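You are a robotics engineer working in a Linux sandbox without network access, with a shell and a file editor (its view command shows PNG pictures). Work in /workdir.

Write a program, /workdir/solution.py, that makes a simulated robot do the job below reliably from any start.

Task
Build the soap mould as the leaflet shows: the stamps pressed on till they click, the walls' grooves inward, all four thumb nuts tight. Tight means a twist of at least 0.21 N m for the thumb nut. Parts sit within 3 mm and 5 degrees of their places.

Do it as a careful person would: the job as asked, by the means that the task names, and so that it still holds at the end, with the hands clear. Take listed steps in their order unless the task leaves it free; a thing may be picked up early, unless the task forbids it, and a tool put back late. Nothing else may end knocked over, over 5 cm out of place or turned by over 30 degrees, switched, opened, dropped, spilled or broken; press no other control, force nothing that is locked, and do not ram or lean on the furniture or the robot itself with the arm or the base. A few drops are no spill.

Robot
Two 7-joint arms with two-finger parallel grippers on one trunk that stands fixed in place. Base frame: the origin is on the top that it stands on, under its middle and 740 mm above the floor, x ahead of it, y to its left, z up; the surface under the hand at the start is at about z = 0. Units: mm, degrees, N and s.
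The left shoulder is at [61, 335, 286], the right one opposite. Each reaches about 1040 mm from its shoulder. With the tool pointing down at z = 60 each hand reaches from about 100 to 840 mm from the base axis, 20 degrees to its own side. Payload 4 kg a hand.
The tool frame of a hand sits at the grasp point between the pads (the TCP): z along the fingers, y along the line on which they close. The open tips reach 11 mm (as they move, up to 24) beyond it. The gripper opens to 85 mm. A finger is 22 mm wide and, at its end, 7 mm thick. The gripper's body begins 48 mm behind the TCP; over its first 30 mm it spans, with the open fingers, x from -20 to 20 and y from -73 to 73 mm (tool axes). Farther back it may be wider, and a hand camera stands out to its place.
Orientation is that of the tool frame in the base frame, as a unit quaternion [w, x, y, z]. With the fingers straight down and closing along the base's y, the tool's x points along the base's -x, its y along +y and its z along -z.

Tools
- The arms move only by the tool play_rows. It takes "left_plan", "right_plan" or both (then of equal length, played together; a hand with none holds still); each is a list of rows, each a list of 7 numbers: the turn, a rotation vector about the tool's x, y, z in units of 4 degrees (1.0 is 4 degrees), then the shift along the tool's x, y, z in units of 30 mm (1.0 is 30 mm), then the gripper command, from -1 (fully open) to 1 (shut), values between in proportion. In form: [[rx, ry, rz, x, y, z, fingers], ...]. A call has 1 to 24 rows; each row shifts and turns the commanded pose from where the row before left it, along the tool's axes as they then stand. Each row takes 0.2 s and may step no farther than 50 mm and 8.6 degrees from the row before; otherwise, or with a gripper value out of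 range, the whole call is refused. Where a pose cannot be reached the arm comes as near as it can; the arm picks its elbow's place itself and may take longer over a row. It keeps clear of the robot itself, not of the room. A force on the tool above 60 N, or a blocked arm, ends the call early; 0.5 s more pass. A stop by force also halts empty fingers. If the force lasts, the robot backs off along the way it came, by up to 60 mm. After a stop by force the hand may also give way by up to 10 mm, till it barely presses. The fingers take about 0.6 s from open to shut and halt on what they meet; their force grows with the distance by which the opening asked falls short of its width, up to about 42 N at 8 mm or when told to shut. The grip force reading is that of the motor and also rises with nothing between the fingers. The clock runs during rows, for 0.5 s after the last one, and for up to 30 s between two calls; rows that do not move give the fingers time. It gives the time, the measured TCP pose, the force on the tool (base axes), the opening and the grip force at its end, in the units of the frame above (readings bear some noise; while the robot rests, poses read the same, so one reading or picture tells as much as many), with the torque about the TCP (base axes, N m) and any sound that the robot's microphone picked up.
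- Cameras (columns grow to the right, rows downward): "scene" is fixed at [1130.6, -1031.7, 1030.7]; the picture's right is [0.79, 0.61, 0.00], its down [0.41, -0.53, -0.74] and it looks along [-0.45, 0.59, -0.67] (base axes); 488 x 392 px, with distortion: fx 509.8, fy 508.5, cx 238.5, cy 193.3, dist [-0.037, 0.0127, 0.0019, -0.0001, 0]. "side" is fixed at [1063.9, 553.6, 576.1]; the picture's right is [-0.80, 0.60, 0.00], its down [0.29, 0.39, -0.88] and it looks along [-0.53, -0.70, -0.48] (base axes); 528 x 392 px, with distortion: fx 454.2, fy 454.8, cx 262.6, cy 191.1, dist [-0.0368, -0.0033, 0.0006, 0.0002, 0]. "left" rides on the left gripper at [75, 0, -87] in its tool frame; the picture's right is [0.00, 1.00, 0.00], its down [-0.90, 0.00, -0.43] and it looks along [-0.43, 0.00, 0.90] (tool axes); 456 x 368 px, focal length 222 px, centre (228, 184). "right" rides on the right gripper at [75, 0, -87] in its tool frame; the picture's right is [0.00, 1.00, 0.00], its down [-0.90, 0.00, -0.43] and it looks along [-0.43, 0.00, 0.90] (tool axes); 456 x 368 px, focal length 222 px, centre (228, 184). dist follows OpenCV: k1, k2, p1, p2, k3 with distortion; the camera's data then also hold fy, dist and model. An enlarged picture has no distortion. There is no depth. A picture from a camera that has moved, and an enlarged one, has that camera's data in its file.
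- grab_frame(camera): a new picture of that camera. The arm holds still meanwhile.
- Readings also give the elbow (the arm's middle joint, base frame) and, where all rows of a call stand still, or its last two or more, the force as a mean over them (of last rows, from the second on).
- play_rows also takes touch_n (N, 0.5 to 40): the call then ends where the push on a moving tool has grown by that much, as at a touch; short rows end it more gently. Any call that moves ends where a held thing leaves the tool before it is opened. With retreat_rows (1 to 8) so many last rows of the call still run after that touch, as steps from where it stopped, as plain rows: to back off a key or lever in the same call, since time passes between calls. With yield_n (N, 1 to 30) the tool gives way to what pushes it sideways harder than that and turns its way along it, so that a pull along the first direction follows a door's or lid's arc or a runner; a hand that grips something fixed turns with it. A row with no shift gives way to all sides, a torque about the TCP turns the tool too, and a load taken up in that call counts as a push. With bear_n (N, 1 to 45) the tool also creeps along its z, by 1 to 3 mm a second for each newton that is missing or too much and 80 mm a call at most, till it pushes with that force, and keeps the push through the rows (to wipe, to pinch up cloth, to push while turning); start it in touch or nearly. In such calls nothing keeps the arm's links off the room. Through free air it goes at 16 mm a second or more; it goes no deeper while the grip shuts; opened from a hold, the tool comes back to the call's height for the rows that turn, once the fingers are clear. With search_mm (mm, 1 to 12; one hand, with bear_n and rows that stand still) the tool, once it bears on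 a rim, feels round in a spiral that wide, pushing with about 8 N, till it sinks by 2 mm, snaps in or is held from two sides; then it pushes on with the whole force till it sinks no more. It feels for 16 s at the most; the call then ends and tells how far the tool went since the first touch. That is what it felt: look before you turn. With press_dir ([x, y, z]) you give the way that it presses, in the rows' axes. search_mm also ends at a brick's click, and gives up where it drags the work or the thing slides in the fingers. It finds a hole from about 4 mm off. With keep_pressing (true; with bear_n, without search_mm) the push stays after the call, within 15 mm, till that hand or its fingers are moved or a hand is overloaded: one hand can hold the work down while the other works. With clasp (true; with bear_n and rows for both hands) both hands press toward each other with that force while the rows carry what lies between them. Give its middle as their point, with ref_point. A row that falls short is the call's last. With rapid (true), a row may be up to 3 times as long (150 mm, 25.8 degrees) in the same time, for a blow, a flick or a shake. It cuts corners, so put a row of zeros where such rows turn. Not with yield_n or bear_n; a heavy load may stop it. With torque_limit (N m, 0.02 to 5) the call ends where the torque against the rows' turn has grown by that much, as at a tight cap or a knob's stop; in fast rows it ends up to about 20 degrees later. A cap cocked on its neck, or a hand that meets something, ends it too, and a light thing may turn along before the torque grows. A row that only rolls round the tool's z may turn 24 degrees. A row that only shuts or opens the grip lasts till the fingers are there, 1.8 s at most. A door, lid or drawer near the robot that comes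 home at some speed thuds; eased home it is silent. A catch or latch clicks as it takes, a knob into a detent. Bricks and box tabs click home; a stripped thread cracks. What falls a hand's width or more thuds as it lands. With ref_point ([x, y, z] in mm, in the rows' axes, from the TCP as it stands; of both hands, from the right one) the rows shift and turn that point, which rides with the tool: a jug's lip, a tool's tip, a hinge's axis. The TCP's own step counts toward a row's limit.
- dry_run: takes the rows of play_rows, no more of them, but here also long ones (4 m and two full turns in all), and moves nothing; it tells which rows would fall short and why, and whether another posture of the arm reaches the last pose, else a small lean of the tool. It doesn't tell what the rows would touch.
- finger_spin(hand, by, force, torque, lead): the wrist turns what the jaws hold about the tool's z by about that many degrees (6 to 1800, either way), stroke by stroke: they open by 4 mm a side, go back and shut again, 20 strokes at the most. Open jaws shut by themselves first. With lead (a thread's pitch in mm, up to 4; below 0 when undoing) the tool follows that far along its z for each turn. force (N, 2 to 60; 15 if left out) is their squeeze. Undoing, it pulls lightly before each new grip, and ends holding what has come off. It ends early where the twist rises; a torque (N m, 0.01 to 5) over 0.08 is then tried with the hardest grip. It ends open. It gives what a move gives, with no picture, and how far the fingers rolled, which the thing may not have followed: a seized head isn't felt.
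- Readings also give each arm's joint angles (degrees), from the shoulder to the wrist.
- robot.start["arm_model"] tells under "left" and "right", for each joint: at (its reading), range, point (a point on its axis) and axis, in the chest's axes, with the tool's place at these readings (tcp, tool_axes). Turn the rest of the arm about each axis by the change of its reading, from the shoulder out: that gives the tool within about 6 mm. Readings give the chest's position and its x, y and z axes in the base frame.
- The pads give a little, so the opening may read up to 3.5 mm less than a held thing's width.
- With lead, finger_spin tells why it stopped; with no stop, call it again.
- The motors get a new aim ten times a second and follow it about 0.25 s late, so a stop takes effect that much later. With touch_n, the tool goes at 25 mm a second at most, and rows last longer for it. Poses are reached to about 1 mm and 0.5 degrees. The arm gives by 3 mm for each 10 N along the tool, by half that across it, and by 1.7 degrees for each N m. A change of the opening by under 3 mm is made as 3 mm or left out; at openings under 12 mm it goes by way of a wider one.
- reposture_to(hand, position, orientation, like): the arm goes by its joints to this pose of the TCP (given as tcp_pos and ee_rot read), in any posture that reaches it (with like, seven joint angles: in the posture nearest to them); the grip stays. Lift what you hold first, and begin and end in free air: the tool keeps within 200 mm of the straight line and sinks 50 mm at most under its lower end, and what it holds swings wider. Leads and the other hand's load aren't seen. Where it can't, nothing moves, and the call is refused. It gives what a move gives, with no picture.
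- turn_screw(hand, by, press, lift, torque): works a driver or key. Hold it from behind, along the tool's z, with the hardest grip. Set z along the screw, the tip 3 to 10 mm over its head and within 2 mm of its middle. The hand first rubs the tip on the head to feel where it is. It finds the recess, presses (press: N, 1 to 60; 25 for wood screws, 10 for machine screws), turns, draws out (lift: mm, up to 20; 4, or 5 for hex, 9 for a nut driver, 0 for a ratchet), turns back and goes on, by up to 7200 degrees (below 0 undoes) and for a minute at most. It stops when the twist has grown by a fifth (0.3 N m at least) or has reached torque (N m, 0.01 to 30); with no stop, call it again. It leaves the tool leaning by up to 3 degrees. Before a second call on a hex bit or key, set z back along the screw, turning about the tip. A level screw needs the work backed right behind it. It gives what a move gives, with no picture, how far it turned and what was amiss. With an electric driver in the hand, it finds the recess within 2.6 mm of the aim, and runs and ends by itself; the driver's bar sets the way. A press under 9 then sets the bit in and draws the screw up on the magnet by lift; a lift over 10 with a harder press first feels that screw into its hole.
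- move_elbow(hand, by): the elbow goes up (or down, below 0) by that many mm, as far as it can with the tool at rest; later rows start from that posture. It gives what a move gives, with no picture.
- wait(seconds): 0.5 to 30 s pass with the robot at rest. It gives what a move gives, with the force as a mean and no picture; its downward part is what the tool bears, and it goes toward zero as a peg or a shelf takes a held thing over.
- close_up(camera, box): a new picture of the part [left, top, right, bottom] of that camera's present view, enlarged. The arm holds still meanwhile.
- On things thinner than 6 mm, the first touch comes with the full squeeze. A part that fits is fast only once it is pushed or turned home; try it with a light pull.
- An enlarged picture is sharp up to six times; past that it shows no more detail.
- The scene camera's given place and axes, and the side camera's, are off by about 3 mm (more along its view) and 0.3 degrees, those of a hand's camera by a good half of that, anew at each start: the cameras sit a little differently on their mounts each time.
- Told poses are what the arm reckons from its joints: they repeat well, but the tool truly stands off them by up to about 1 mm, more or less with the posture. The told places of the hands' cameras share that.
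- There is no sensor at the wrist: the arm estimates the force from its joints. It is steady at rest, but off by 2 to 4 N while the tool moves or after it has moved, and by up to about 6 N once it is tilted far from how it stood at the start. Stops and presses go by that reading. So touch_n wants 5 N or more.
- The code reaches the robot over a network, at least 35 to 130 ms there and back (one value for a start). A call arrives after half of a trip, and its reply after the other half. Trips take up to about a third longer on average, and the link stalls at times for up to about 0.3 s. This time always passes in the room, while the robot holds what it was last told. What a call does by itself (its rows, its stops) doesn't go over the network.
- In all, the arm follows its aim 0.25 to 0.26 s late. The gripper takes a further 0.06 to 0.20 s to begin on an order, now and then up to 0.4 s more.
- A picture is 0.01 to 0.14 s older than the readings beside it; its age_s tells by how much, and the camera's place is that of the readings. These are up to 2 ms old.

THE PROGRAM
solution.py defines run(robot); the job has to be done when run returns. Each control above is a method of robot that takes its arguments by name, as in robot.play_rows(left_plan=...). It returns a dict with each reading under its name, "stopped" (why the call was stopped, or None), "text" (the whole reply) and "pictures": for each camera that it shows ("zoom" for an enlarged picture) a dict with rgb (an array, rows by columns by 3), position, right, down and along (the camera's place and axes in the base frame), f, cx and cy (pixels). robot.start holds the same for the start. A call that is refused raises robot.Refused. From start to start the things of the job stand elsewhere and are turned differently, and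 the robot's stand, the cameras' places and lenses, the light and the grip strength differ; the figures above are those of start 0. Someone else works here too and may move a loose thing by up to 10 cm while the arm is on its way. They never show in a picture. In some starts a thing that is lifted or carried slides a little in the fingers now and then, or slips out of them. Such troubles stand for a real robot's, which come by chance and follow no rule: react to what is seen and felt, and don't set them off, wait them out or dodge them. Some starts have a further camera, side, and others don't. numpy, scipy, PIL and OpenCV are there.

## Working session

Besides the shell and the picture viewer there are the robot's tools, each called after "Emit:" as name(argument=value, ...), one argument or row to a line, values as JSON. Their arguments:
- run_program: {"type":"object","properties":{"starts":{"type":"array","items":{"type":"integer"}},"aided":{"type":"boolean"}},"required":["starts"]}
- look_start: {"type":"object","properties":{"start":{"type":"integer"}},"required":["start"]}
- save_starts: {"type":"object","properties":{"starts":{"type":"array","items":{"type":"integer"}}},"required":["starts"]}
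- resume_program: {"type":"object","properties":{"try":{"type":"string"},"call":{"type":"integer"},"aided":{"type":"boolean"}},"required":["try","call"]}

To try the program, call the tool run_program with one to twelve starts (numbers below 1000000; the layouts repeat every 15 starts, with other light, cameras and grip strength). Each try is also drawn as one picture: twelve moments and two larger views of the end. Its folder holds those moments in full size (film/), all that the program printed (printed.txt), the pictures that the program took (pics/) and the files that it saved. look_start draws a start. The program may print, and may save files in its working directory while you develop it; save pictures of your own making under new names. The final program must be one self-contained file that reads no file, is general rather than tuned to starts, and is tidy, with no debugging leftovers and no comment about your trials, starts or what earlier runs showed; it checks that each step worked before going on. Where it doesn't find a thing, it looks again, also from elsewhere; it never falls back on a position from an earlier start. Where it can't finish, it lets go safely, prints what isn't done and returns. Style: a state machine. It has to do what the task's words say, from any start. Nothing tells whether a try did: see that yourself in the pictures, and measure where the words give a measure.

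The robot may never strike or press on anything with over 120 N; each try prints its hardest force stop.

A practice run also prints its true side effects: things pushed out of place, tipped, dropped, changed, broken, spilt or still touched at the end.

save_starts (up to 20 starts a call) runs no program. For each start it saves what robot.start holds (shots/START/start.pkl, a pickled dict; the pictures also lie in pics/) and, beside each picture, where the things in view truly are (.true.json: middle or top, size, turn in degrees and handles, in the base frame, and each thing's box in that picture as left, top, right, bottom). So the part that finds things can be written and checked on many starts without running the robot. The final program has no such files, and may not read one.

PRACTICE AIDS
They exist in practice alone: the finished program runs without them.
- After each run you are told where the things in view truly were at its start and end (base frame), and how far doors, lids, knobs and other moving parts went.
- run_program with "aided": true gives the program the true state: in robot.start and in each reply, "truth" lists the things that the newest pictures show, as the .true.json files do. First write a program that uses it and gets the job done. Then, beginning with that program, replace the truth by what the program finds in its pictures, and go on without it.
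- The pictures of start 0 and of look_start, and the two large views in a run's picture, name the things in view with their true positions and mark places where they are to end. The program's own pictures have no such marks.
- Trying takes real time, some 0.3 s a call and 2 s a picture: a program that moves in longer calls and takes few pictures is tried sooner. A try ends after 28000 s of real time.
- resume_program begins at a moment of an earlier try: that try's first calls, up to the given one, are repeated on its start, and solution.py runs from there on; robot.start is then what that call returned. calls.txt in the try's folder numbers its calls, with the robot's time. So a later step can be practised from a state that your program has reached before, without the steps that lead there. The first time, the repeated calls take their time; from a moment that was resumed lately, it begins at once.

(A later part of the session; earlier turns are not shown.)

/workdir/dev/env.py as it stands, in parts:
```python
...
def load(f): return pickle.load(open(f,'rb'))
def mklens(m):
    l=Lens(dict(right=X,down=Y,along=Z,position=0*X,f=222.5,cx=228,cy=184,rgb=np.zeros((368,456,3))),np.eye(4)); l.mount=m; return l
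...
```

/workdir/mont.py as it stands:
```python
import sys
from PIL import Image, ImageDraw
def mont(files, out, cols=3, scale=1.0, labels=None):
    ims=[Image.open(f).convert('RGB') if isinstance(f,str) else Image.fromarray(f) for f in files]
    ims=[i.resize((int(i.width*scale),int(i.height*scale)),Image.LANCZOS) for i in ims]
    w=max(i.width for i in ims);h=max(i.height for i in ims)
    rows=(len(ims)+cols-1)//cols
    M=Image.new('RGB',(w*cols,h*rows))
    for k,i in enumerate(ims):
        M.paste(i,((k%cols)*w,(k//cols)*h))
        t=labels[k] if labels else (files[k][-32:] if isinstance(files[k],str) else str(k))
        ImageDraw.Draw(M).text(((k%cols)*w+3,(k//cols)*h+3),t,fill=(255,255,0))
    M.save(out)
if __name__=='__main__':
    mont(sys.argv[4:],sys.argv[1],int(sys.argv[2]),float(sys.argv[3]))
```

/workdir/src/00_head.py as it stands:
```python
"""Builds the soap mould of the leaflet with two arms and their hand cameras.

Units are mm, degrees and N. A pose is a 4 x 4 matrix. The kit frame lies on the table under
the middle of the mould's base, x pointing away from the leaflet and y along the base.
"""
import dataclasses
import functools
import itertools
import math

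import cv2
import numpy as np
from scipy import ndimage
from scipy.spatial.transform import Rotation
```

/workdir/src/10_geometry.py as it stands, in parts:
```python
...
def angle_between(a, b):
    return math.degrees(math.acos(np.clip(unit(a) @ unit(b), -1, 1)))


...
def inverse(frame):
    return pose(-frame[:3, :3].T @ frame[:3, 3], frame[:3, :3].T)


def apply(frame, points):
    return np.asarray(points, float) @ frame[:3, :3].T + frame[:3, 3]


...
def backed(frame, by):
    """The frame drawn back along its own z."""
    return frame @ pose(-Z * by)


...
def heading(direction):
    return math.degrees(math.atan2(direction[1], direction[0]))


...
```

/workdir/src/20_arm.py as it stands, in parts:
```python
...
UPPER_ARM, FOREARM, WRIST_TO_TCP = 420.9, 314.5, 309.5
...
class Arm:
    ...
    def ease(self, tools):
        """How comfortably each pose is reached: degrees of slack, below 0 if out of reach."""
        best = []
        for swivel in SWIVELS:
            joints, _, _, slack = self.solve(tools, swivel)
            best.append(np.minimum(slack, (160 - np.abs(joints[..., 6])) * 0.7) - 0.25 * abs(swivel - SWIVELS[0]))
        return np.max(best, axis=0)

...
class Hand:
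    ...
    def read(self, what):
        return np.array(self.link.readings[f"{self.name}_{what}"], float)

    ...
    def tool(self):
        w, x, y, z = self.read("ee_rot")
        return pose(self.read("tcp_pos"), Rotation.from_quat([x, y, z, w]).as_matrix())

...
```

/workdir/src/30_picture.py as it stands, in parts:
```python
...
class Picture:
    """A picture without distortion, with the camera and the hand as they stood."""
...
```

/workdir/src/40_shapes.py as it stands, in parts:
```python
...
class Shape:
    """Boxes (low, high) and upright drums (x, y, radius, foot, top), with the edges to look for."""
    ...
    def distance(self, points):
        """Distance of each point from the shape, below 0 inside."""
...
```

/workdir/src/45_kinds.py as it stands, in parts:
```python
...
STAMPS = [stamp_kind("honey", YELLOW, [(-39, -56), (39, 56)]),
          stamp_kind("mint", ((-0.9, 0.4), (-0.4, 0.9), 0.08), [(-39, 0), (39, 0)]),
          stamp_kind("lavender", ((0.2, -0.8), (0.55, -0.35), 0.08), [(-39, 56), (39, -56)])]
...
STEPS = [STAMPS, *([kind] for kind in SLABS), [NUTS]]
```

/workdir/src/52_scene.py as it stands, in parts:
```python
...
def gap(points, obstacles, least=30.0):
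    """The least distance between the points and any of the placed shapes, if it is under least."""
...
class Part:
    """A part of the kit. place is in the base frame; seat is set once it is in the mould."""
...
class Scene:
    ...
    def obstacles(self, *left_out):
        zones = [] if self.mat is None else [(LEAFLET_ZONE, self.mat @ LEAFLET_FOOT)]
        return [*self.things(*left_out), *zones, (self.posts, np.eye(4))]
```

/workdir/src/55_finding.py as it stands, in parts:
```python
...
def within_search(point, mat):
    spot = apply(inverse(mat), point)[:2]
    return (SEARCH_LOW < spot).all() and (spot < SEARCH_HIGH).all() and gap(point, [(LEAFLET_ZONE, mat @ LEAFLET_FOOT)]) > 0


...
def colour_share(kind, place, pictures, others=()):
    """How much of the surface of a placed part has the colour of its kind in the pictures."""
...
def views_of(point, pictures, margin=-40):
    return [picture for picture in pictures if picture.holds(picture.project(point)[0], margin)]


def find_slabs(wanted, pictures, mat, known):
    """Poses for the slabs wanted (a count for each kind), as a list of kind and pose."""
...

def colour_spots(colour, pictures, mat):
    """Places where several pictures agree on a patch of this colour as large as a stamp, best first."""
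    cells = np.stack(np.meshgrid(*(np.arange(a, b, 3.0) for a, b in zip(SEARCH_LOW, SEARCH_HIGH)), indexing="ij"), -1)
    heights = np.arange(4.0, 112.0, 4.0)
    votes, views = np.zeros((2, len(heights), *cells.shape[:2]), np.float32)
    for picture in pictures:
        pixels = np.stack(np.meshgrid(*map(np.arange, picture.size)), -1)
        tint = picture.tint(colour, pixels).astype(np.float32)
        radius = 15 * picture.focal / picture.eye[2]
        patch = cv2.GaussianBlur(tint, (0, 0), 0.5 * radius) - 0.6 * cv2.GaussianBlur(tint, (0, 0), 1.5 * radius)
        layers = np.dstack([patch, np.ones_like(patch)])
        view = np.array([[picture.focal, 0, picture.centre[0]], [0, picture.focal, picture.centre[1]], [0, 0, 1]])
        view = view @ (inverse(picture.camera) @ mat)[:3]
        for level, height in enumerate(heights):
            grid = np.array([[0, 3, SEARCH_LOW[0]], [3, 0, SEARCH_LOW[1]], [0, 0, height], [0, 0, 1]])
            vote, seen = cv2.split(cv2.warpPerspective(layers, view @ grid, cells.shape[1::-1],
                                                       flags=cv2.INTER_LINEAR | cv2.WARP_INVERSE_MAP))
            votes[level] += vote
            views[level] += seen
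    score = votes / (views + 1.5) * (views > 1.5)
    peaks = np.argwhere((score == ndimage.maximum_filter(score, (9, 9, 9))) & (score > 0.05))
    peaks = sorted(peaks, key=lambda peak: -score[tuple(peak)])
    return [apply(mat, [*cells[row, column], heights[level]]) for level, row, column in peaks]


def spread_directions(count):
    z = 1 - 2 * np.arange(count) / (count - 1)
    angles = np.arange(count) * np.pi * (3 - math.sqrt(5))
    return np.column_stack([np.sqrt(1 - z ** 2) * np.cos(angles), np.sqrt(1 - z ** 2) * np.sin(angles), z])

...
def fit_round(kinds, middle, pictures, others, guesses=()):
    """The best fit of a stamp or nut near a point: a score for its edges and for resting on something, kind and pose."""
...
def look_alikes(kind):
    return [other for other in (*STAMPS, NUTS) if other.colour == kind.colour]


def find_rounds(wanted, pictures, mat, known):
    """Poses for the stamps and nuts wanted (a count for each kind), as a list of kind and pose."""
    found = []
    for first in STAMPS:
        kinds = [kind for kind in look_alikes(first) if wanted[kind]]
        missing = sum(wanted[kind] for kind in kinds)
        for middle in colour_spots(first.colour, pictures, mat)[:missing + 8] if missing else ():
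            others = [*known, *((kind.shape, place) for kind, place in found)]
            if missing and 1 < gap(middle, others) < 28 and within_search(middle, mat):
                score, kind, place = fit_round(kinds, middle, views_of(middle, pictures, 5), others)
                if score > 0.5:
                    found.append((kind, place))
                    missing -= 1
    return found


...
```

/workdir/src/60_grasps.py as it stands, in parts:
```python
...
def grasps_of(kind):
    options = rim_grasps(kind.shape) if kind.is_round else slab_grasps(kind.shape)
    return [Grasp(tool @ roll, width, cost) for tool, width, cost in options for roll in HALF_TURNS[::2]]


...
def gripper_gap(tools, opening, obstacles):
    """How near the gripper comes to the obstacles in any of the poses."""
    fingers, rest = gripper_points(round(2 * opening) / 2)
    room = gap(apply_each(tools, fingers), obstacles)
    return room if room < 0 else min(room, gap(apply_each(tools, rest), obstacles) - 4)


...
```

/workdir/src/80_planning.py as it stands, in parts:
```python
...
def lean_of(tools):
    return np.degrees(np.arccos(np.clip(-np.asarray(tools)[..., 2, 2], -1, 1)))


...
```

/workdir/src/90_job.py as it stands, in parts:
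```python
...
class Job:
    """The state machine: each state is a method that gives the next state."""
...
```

Emit:
run_program(
  starts=[1,2,3,5],
)

```text
start 1: the program ran to its end; ended at 51 s after 26 calls; force stops 0; side effects: none; picture: runs/019_start1/film.png
truly, at the start (base frame, mm): soap mould base middle [492.0, 32.0, 60.0], turned 100.0 degrees; long mould wall middle [610.0, -403.0, 11.0], turned -171.0 degrees; short mould wall middle [556.0, -250.0, 37.0], turned -172.0 degrees; long mould wall middle [637.0, -286.0, 37.0], turned 12.0 degrees; short mould wall middle [525.0, -141.0, 37.0], turned -170.0 degrees; long divider middle [465.0, 200.0, 35.0], turned -170.0 degrees; cross divider middle [458.0, 239.0, 35.0], turned -170.0 degrees; clamp bar middle [442.0, 328.0, 30.0], turned -170.0 degrees; cross divider middle [451.0, 279.0, 35.0], turned -170.0 degrees; clamp bar middle [431.0, 391.0, 30.0], turned -170.0 degrees; lavender soap stamp middle [649.0, -140.0, 20.0], turned 104.0 degrees; mint soap stamp middle [707.0, -133.0, 20.0], turned 100.0 degrees; honey soap stamp middle [639.0, -2.0, 20.0], turned 100.0 degrees; honey soap stamp middle [715.0, 9.0, 20.0], turned -168.0 degrees; mint soap stamp middle [714.0, -73.0, 20.0], turned -19.0 degrees; lavender soap stamp middle [696.0, -212.0, 20.0], turned 17.0 degrees
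truly, at the end (base frame, mm): soap mould base middle [492.0, 32.0, 60.0], turned 100.0 degrees; long mould wall middle [610.0, -403.0, 11.0], turned -171.0 degrees; short mould wall middle [556.0, -250.0, 37.0], turned -172.0 degrees; long mould wall middle [637.0, -286.0, 37.0], turned 12.0 degrees; short mould wall middle [525.0, -141.0, 37.0], turned -170.0 degrees; long divider middle [465.0, 200.0, 35.0], turned -170.0 degrees; cross divider middle [458.0, 239.0, 35.0], turned -170.0 degrees; clamp bar middle [442.0, 328.0, 30.0], turned -170.0 degrees; cross divider middle [451.0, 279.0, 35.0], turned -170.0 degrees; clamp bar middle [431.0, 391.0, 30.0], turned -170.0 degrees; lavender soap stamp middle [649.0, -140.0, 20.0], turned 104.0 degrees; mint soap stamp middle [707.0, -133.0, 20.0], turned 100.0 degrees; honey soap stamp middle [639.0, -2.0, 20.0], turned 100.0 degrees; honey soap stamp middle [715.0, 9.0, 20.0], turned -168.0 degrees; mint soap stamp middle [714.0, -73.0, 20.0], turned -19.0 degrees; lavender soap stamp middle [696.0, -212.0, 20.0], turned 17.0 degrees
home 0 setbacks 0 real 78

start 2: the program ran to its end; ended at 52 s after 27 calls; force stops 0; side effects: none; picture: runs/019_start2/film.png
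truly, at the start (base frame, mm): soap mould base middle [485.0, 6.0, 60.0], turned 89.0 degrees; long mould wall middle [499.0, -405.0, 33.0], turned -20.0 degrees; short mould wall middle [484.0, -226.0, 37.0], turned 179.0 degrees; long mould wall middle [506.0, -293.0, 37.0], turned -2.0 degrees; short mould wall middle [485.0, -170.0, 37.0], turned 179.0 degrees; long divider middle [489.0, 176.0, 35.0], turned 179.0 degrees; cross divider middle [490.0, 216.0, 35.0], turned 179.0 degrees; clamp bar middle [491.0, 306.0, 30.0], turned 179.0 degrees; cross divider middle [490.0, 256.0, 35.0], turned 179.0 degrees; clamp bar middle [491.0, 370.0, 30.0], turned 179.0 degrees; lavender soap stamp middle [632.0, -121.0, 20.0], turned 56.0 degrees; mint soap stamp middle [688.0, -305.0, 20.0], turned -176.0 degrees; honey soap stamp middle [696.0, -85.0, 20.0], turned 170.0 degrees; honey soap stamp middle [667.0, -1.0, 20.0], turned 89.0 degrees; mint soap stamp middle [677.0, -244.0, 20.0], turned -162.0 degrees; lavender soap stamp middle [614.0, -178.0, 20.0], turned -157.0 degrees
truly, at the end (base frame, mm): soap mould base middle [485.0, 6.0, 60.0], turned 89.0 degrees; long mould wall middle [499.0, -405.0, 33.0], turned -20.0 degrees; short mould wall middle [484.0, -226.0, 37.0], turned 179.0 degrees; long mould wall middle [506.0, -293.0, 37.0], turned -2.0 degrees; short mould wall middle [485.0, -170.0, 37.0], turned 179.0 degrees; long divider middle [489.0, 176.0, 35.0], turned 179.0 degrees; cross divider middle [490.0, 216.0, 35.0], turned 179.0 degrees; clamp bar middle [491.0, 306.0, 30.0], turned 179.0 degrees; cross divider middle [490.0, 256.0, 35.0], turned 179.0 degrees; clamp bar middle [491.0, 370.0, 30.0], turned 179.0 degrees; lavender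 soap stamp middle [632.0, -121.0, 20.0], turned 56.0 degrees; mint soap stamp middle [688.0, -305.0, 20.0], turned -176.0 degrees; honey soap stamp middle [696.0, -85.0, 20.0], turned 170.0 degrees; honey soap stamp middle [667.0, -1.0, 20.0], turned 89.0 degrees; mint soap stamp middle [677.0, -244.0, 20.0], turned -162.0 degrees; lavender soap stamp middle [614.0, -178.0, 20.0], turned -157.0 degrees
home 0 setbacks 0 real 82

start 3: the program ran to its end; ended at 51 s after 27 calls; force stops 0; side effects: none; picture: runs/019_start3/film.png
truly, at the start (base frame, mm): soap mould base middle [483.0, -17.0, 60.0], turned 96.0 degrees; long mould wall middle [475.0, -425.0, 34.0], turned -20.0 degrees; short mould wall middle [509.0, -248.0, 37.0], turned -174.0 degrees; long mould wall middle [423.0, -293.0, 37.0], turned -171.0 degrees; short mould wall middle [503.0, -192.0, 37.0], turned -174.0 degrees; long divider middle [467.0, 152.0, 35.0], turned -174.0 degrees; cross divider middle [463.0, 192.0, 35.0], turned -174.0 degrees; clamp bar middle [454.0, 281.0, 30.0], turned -174.0 degrees; cross divider middle [459.0, 232.0, 35.0], turned -174.0 degrees; clamp bar middle [447.0, 345.0, 30.0], turned -174.0 degrees; lavender soap stamp middle [724.0, -334.0, 20.0], turned 9.0 degrees; mint soap stamp middle [612.0, 96.0, 20.0], turned 29.0 degrees; honey soap stamp middle [674.0, 48.0, 20.0], turned 83.0 degrees; honey soap stamp middle [661.0, -51.0, 20.0], turned -93.0 degrees; mint soap stamp middle [645.0, -156.0, 20.0], turned 16.0 degrees; lavender soap stamp middle [605.0, -302.0, 20.0], turned 119.0 degrees
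truly, at the end (base frame, mm): soap mould base middle [483.0, -17.0, 60.0], turned 96.0 degrees; long mould wall middle [475.0, -425.0, 34.0], turned -20.0 degrees; short mould wall middle [509.0, -248.0, 37.0], turned -174.0 degrees; long mould wall middle [423.0, -293.0, 37.0], turned -171.0 degrees; short mould wall middle [503.0, -192.0, 37.0], turned -174.0 degrees; long divider middle [467.0, 152.0, 35.0], turned -174.0 degrees; cross divider middle [463.0, 192.0, 35.0], turned -174.0 degrees; clamp bar middle [454.0, 281.0, 30.0], turned -174.0 degrees; cross divider middle [459.0, 232.0, 35.0], turned -174.0 degrees; clamp bar middle [447.0, 345.0, 30.0], turned -174.0 degrees; lavender soap stamp middle [724.0, -334.0, 20.0], turned 9.0 degrees; mint soap stamp middle [612.0, 96.0, 20.0], turned 29.0 degrees; honey soap stamp middle [674.0, 48.0, 20.0], turned 83.0 degrees; honey soap stamp middle [661.0, -51.0, 20.0], turned -93.0 degrees; mint soap stamp middle [645.0, -156.0, 20.0], turned 16.0 degrees; lavender soap stamp middle [605.0, -302.0, 20.0], turned 119.0 degrees
home 0 setbacks 0 real 79

start 5: the program ran to its end; ended at 55 s after 28 calls; force stops 0; side effects: none; picture: runs/019_start5/film.png
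truly, at the start (base frame, mm): soap mould base middle [469.0, 17.0, 60.0], turned 85.0 degrees; long mould wall middle [377.0, -363.0, 37.0], turned 8.0 degrees; short mould wall middle [398.0, -233.0, 37.0], turned 177.0 degrees; long mould wall middle [458.0, -279.0, 37.0], turned 175.0 degrees; short mould wall middle [454.0, -159.0, 37.0], turned 175.0 degrees; long divider middle [487.0, 186.0, 35.0], turned 175.0 degrees; cross divider middle [491.0, 225.0, 35.0], turned 175.0 degrees; clamp bar middle [500.0, 315.0, 30.0], turned 175.0 degrees; cross divider middle [495.0, 265.0, 35.0], turned 175.0 degrees; clamp bar middle [506.0, 379.0, 30.0], turned 175.0 degrees; lavender soap stamp middle [629.0, -402.0, 13.0], turned -61.0 degrees; mint soap stamp middle [625.0, -171.0, 20.0], turned -173.0 degrees; honey soap stamp middle [700.0, 78.0, 15.0], turned -128.0 degrees; honey soap stamp middle [719.0, 220.0, 13.0], turned -46.0 degrees; mint soap stamp middle [681.0, -282.0, 6.0], turned -20.0 degrees; lavender soap stamp middle [681.0, -138.0, 14.0], turned -132.0 degrees
truly, at the end (base frame, mm): soap mould base middle [469.0, 17.0, 60.0], turned 85.0 degrees; long mould wall middle [377.0, -363.0, 37.0], turned 8.0 degrees; short mould wall middle [398.0, -233.0, 37.0], turned 177.0 degrees; long mould wall middle [458.0, -279.0, 37.0], turned 175.0 degrees; short mould wall middle [454.0, -159.0, 37.0], turned 175.0 degrees; long divider middle [487.0, 186.0, 35.0], turned 175.0 degrees; cross divider middle [491.0, 225.0, 35.0], turned 175.0 degrees; clamp bar middle [500.0, 315.0, 30.0], turned 175.0 degrees; cross divider middle [495.0, 265.0, 35.0], turned 175.0 degrees; clamp bar middle [506.0, 379.0, 30.0], turned 175.0 degrees; lavender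 soap stamp middle [629.0, -402.0, 13.0], turned -61.0 degrees; mint soap stamp middle [625.0, -171.0, 20.0], turned -173.0 degrees; honey soap stamp middle [700.0, 78.0, 15.0], turned -128.0 degrees; honey soap stamp middle [719.0, 220.0, 13.0], turned -46.0 degrees; mint soap stamp middle [681.0, -282.0, 6.0], turned -20.0 degrees; lavender soap stamp middle [681.0, -138.0, 14.0], turned -132.0 degrees
home 0 setbacks 0 real 85
```

```bash
cd /workdir; for d in $(ls -d runs/* | tail -4); do echo $d; stat -c '%y %n' $d/log.txt $d/printed.txt; cat $d/log.txt $d/printed.txt; done
```

```text
runs/019_start1
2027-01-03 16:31:08.782953154 +0000 runs/019_start1/log.txt
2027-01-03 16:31:08.782953154 +0000 runs/019_start1/printed.txt
[0 t0 r0 c0] find_mould  right
    cal right [ 2.05 -0.47 -0.58 -0.   -0.    0.01] [-0.53  1.49  0.1   0.01  0.01 -0.  ] [0.04 0.09]
    cal left [-0.95  0.79  3.9  -0.    0.07  0.07] [-0.85  1.51 -0.22  0.    0.01 -0.02] [0.   0.07]
[26 t51 r78 c2] survey  left
home 0 setbacks 0 real 78
runs/019_start2
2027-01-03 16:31:10.077844790 +0000 runs/019_start2/log.txt
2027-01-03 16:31:10.077844790 +0000 runs/019_start2/printed.txt
[0 t0 r0 c0] find_mould  right
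    cal right [-0.39  2.87 -0.69  0.09 -0.    0.09] [ 1.83 -0.24  0.32  0.01 -0.01 -0.01] [0.06 0.08]
    cal left [-1.68  2.53  0.37  0.02 -0.13  0.02] [ 1.1  -0.09 -0.05  0.01 -0.   -0.02] [0.02 0.06]
[27 t52 r82 c2] survey  left
home 0 setbacks 0 real 82
runs/019_start3
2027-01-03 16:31:09.970974653 +0000 runs/019_start3/log.txt
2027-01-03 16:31:09.970974653 +0000 runs/019_start3/printed.txt
[0 t0 r0 c0] find_mould  right
    cal right [ 0.85 -0.15  0.88  0.04 -0.01  0.01] [-0.    0.62 -0.79  0.    0.01  0.02] [0.02 0.07]
    cal left [-0.56  0.72  0.52 -0.   -0.04  0.07] [-0.28 -1.02 -0.51 -0.01  0.    0.14] [-0.03  0.03]
[27 t51 r79 c2] survey  left
home 0 setbacks 0 real 79
runs/019_start5
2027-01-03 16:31:15.130090624 +0000 runs/019_start5/log.txt
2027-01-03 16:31:15.130090624 +0000 runs/019_start5/printed.txt
[0 t0 r0 c0] find_mould  right
    cal right [1.45 0.07 1.47 0.14 0.01 0.04] [-1.08  1.2  -0.75 -0.    0.    0.04] [0.04 0.05]
    cal left [-0.66  1.07 -0.56  0.02  0.03 -0.05] [-0.89  1.49 -1.16  0.    0.   -0.17] [0.02 0.07]
[28 t55 r85 c2] survey  left
home 0 setbacks 0 real 85
```

```bash
cd /workdir; ls runs/018_start4/pics | tail -16 | tr '\n' ' '; ls runs/011*/ | tr '\n' ' ' | cut -c1-1500; cat runs/018_start4/pics/$(ls runs/018_start4/pics | grep json | tail -1); python3 - <<'E'
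import json,glob
for s in (0,4,7,9,12):
    t=json.load(open(glob.glob(f'/workdir/shots/{s}/pics/*scene*.true.json')[0]))
    t=t if isinstance(t,list) else t.get('things',t)
    print(s,[(x['name'][:9],x.get('tilt')) for x in t if 'stamp' not in x['name']])
E
```

```text
411_zoom.json 411_zoom.png 412_zoom.json 412_zoom.png 415_zoom.json 415_zoom.png 422_zoom.json 422_zoom.png 424_zoom.json 424_zoom.png 426_zoom.json 426_zoom.png 458_zoom.json 458_zoom.png 486_zoom.json 486_zoom.png cal.pkl calls.txt d001_stamp_look.png d002_stamp_hand.png d003_stamp_end.png d004_stamp_look.png d005_stamp_hand.png d006_stamp_end.png d007_stamp_look.png d008_stamp_hand.png d009_stamp_end.png d010_stamp_look.png d011_stamp_hand.png d012_stamp_end.png d013_long mo_look.png d014_base.png d015_long mo_hand.png d016_long mo_look.png d017_base.png d018_long mo_hand.png d019_short m_look.png d020_base.png d021_short m_hand.png d022_short m_look.png d023_base.png d024_short m_hand.png d025_long di_look.png d026_base.png d027_long di_hand.png d028_cross d_look.png d029_base.png d030_cross d_hand.png d031_cross d_look.png d032_base.png d033_cross d_hand.png d034_clamp b_look.png d035_base.png d036_clamp b_hand.png d037_clamp b_look.png d038_base.png d039_clamp b_hand.png d040_base.png film film.png pics printed.txt solution.py 
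{"position": [529.8, 51.6, 218.8], "right": [0.2118, -0.9772, -0.0144], "down": [-0.8942, -0.1997, 0.4007], "along": [-0.3944, -0.0719, -0.9162], "f": 272.3, "cx": 230.7, "cy": 162.4, "age_s": 0.092}0 [('soap moul', 0), ('long moul', 0), ('short mou', 0), ('long moul', 0), ('short mou', 0), ('long divi', 0), ('cross div', 0), ('clamp bar', 0), ('cross div', 0), ('clamp bar', 0)]
4 [('soap moul', 0), ('long moul', 0), ('short mou', 0), ('long moul', 0), ('short mou', 0), ('long divi', 0), ('cross div', 0), ('clamp bar', 0), ('cross div', 0), ('clamp bar', 0)]
7 [('soap moul', 0), ('long moul', 9), ('short mou', 0), ('long moul', 0), ('short mou', 0), ('long divi', 0), ('cross div', 0), ('clamp bar', 0), ('cross div', 0), ('clamp bar', 0)]
9 [('soap moul', 0), ('long moul', 0), ('short mou', 0), ('long moul', 0), ('short mou', 90), ('long divi', 0), ('cross div', 0), ('clamp bar', 0), ('cross div', 0), ('clamp bar', 0)]
12 [('soap moul', 0), ('long moul', 0), ('short mou', 0), ('long moul', 0), ('short mou', 0), ('long divi', 0), ('cross div', 0), ('clamp bar', 0), ('cross div', 0), ('clamp bar', 0)]
```

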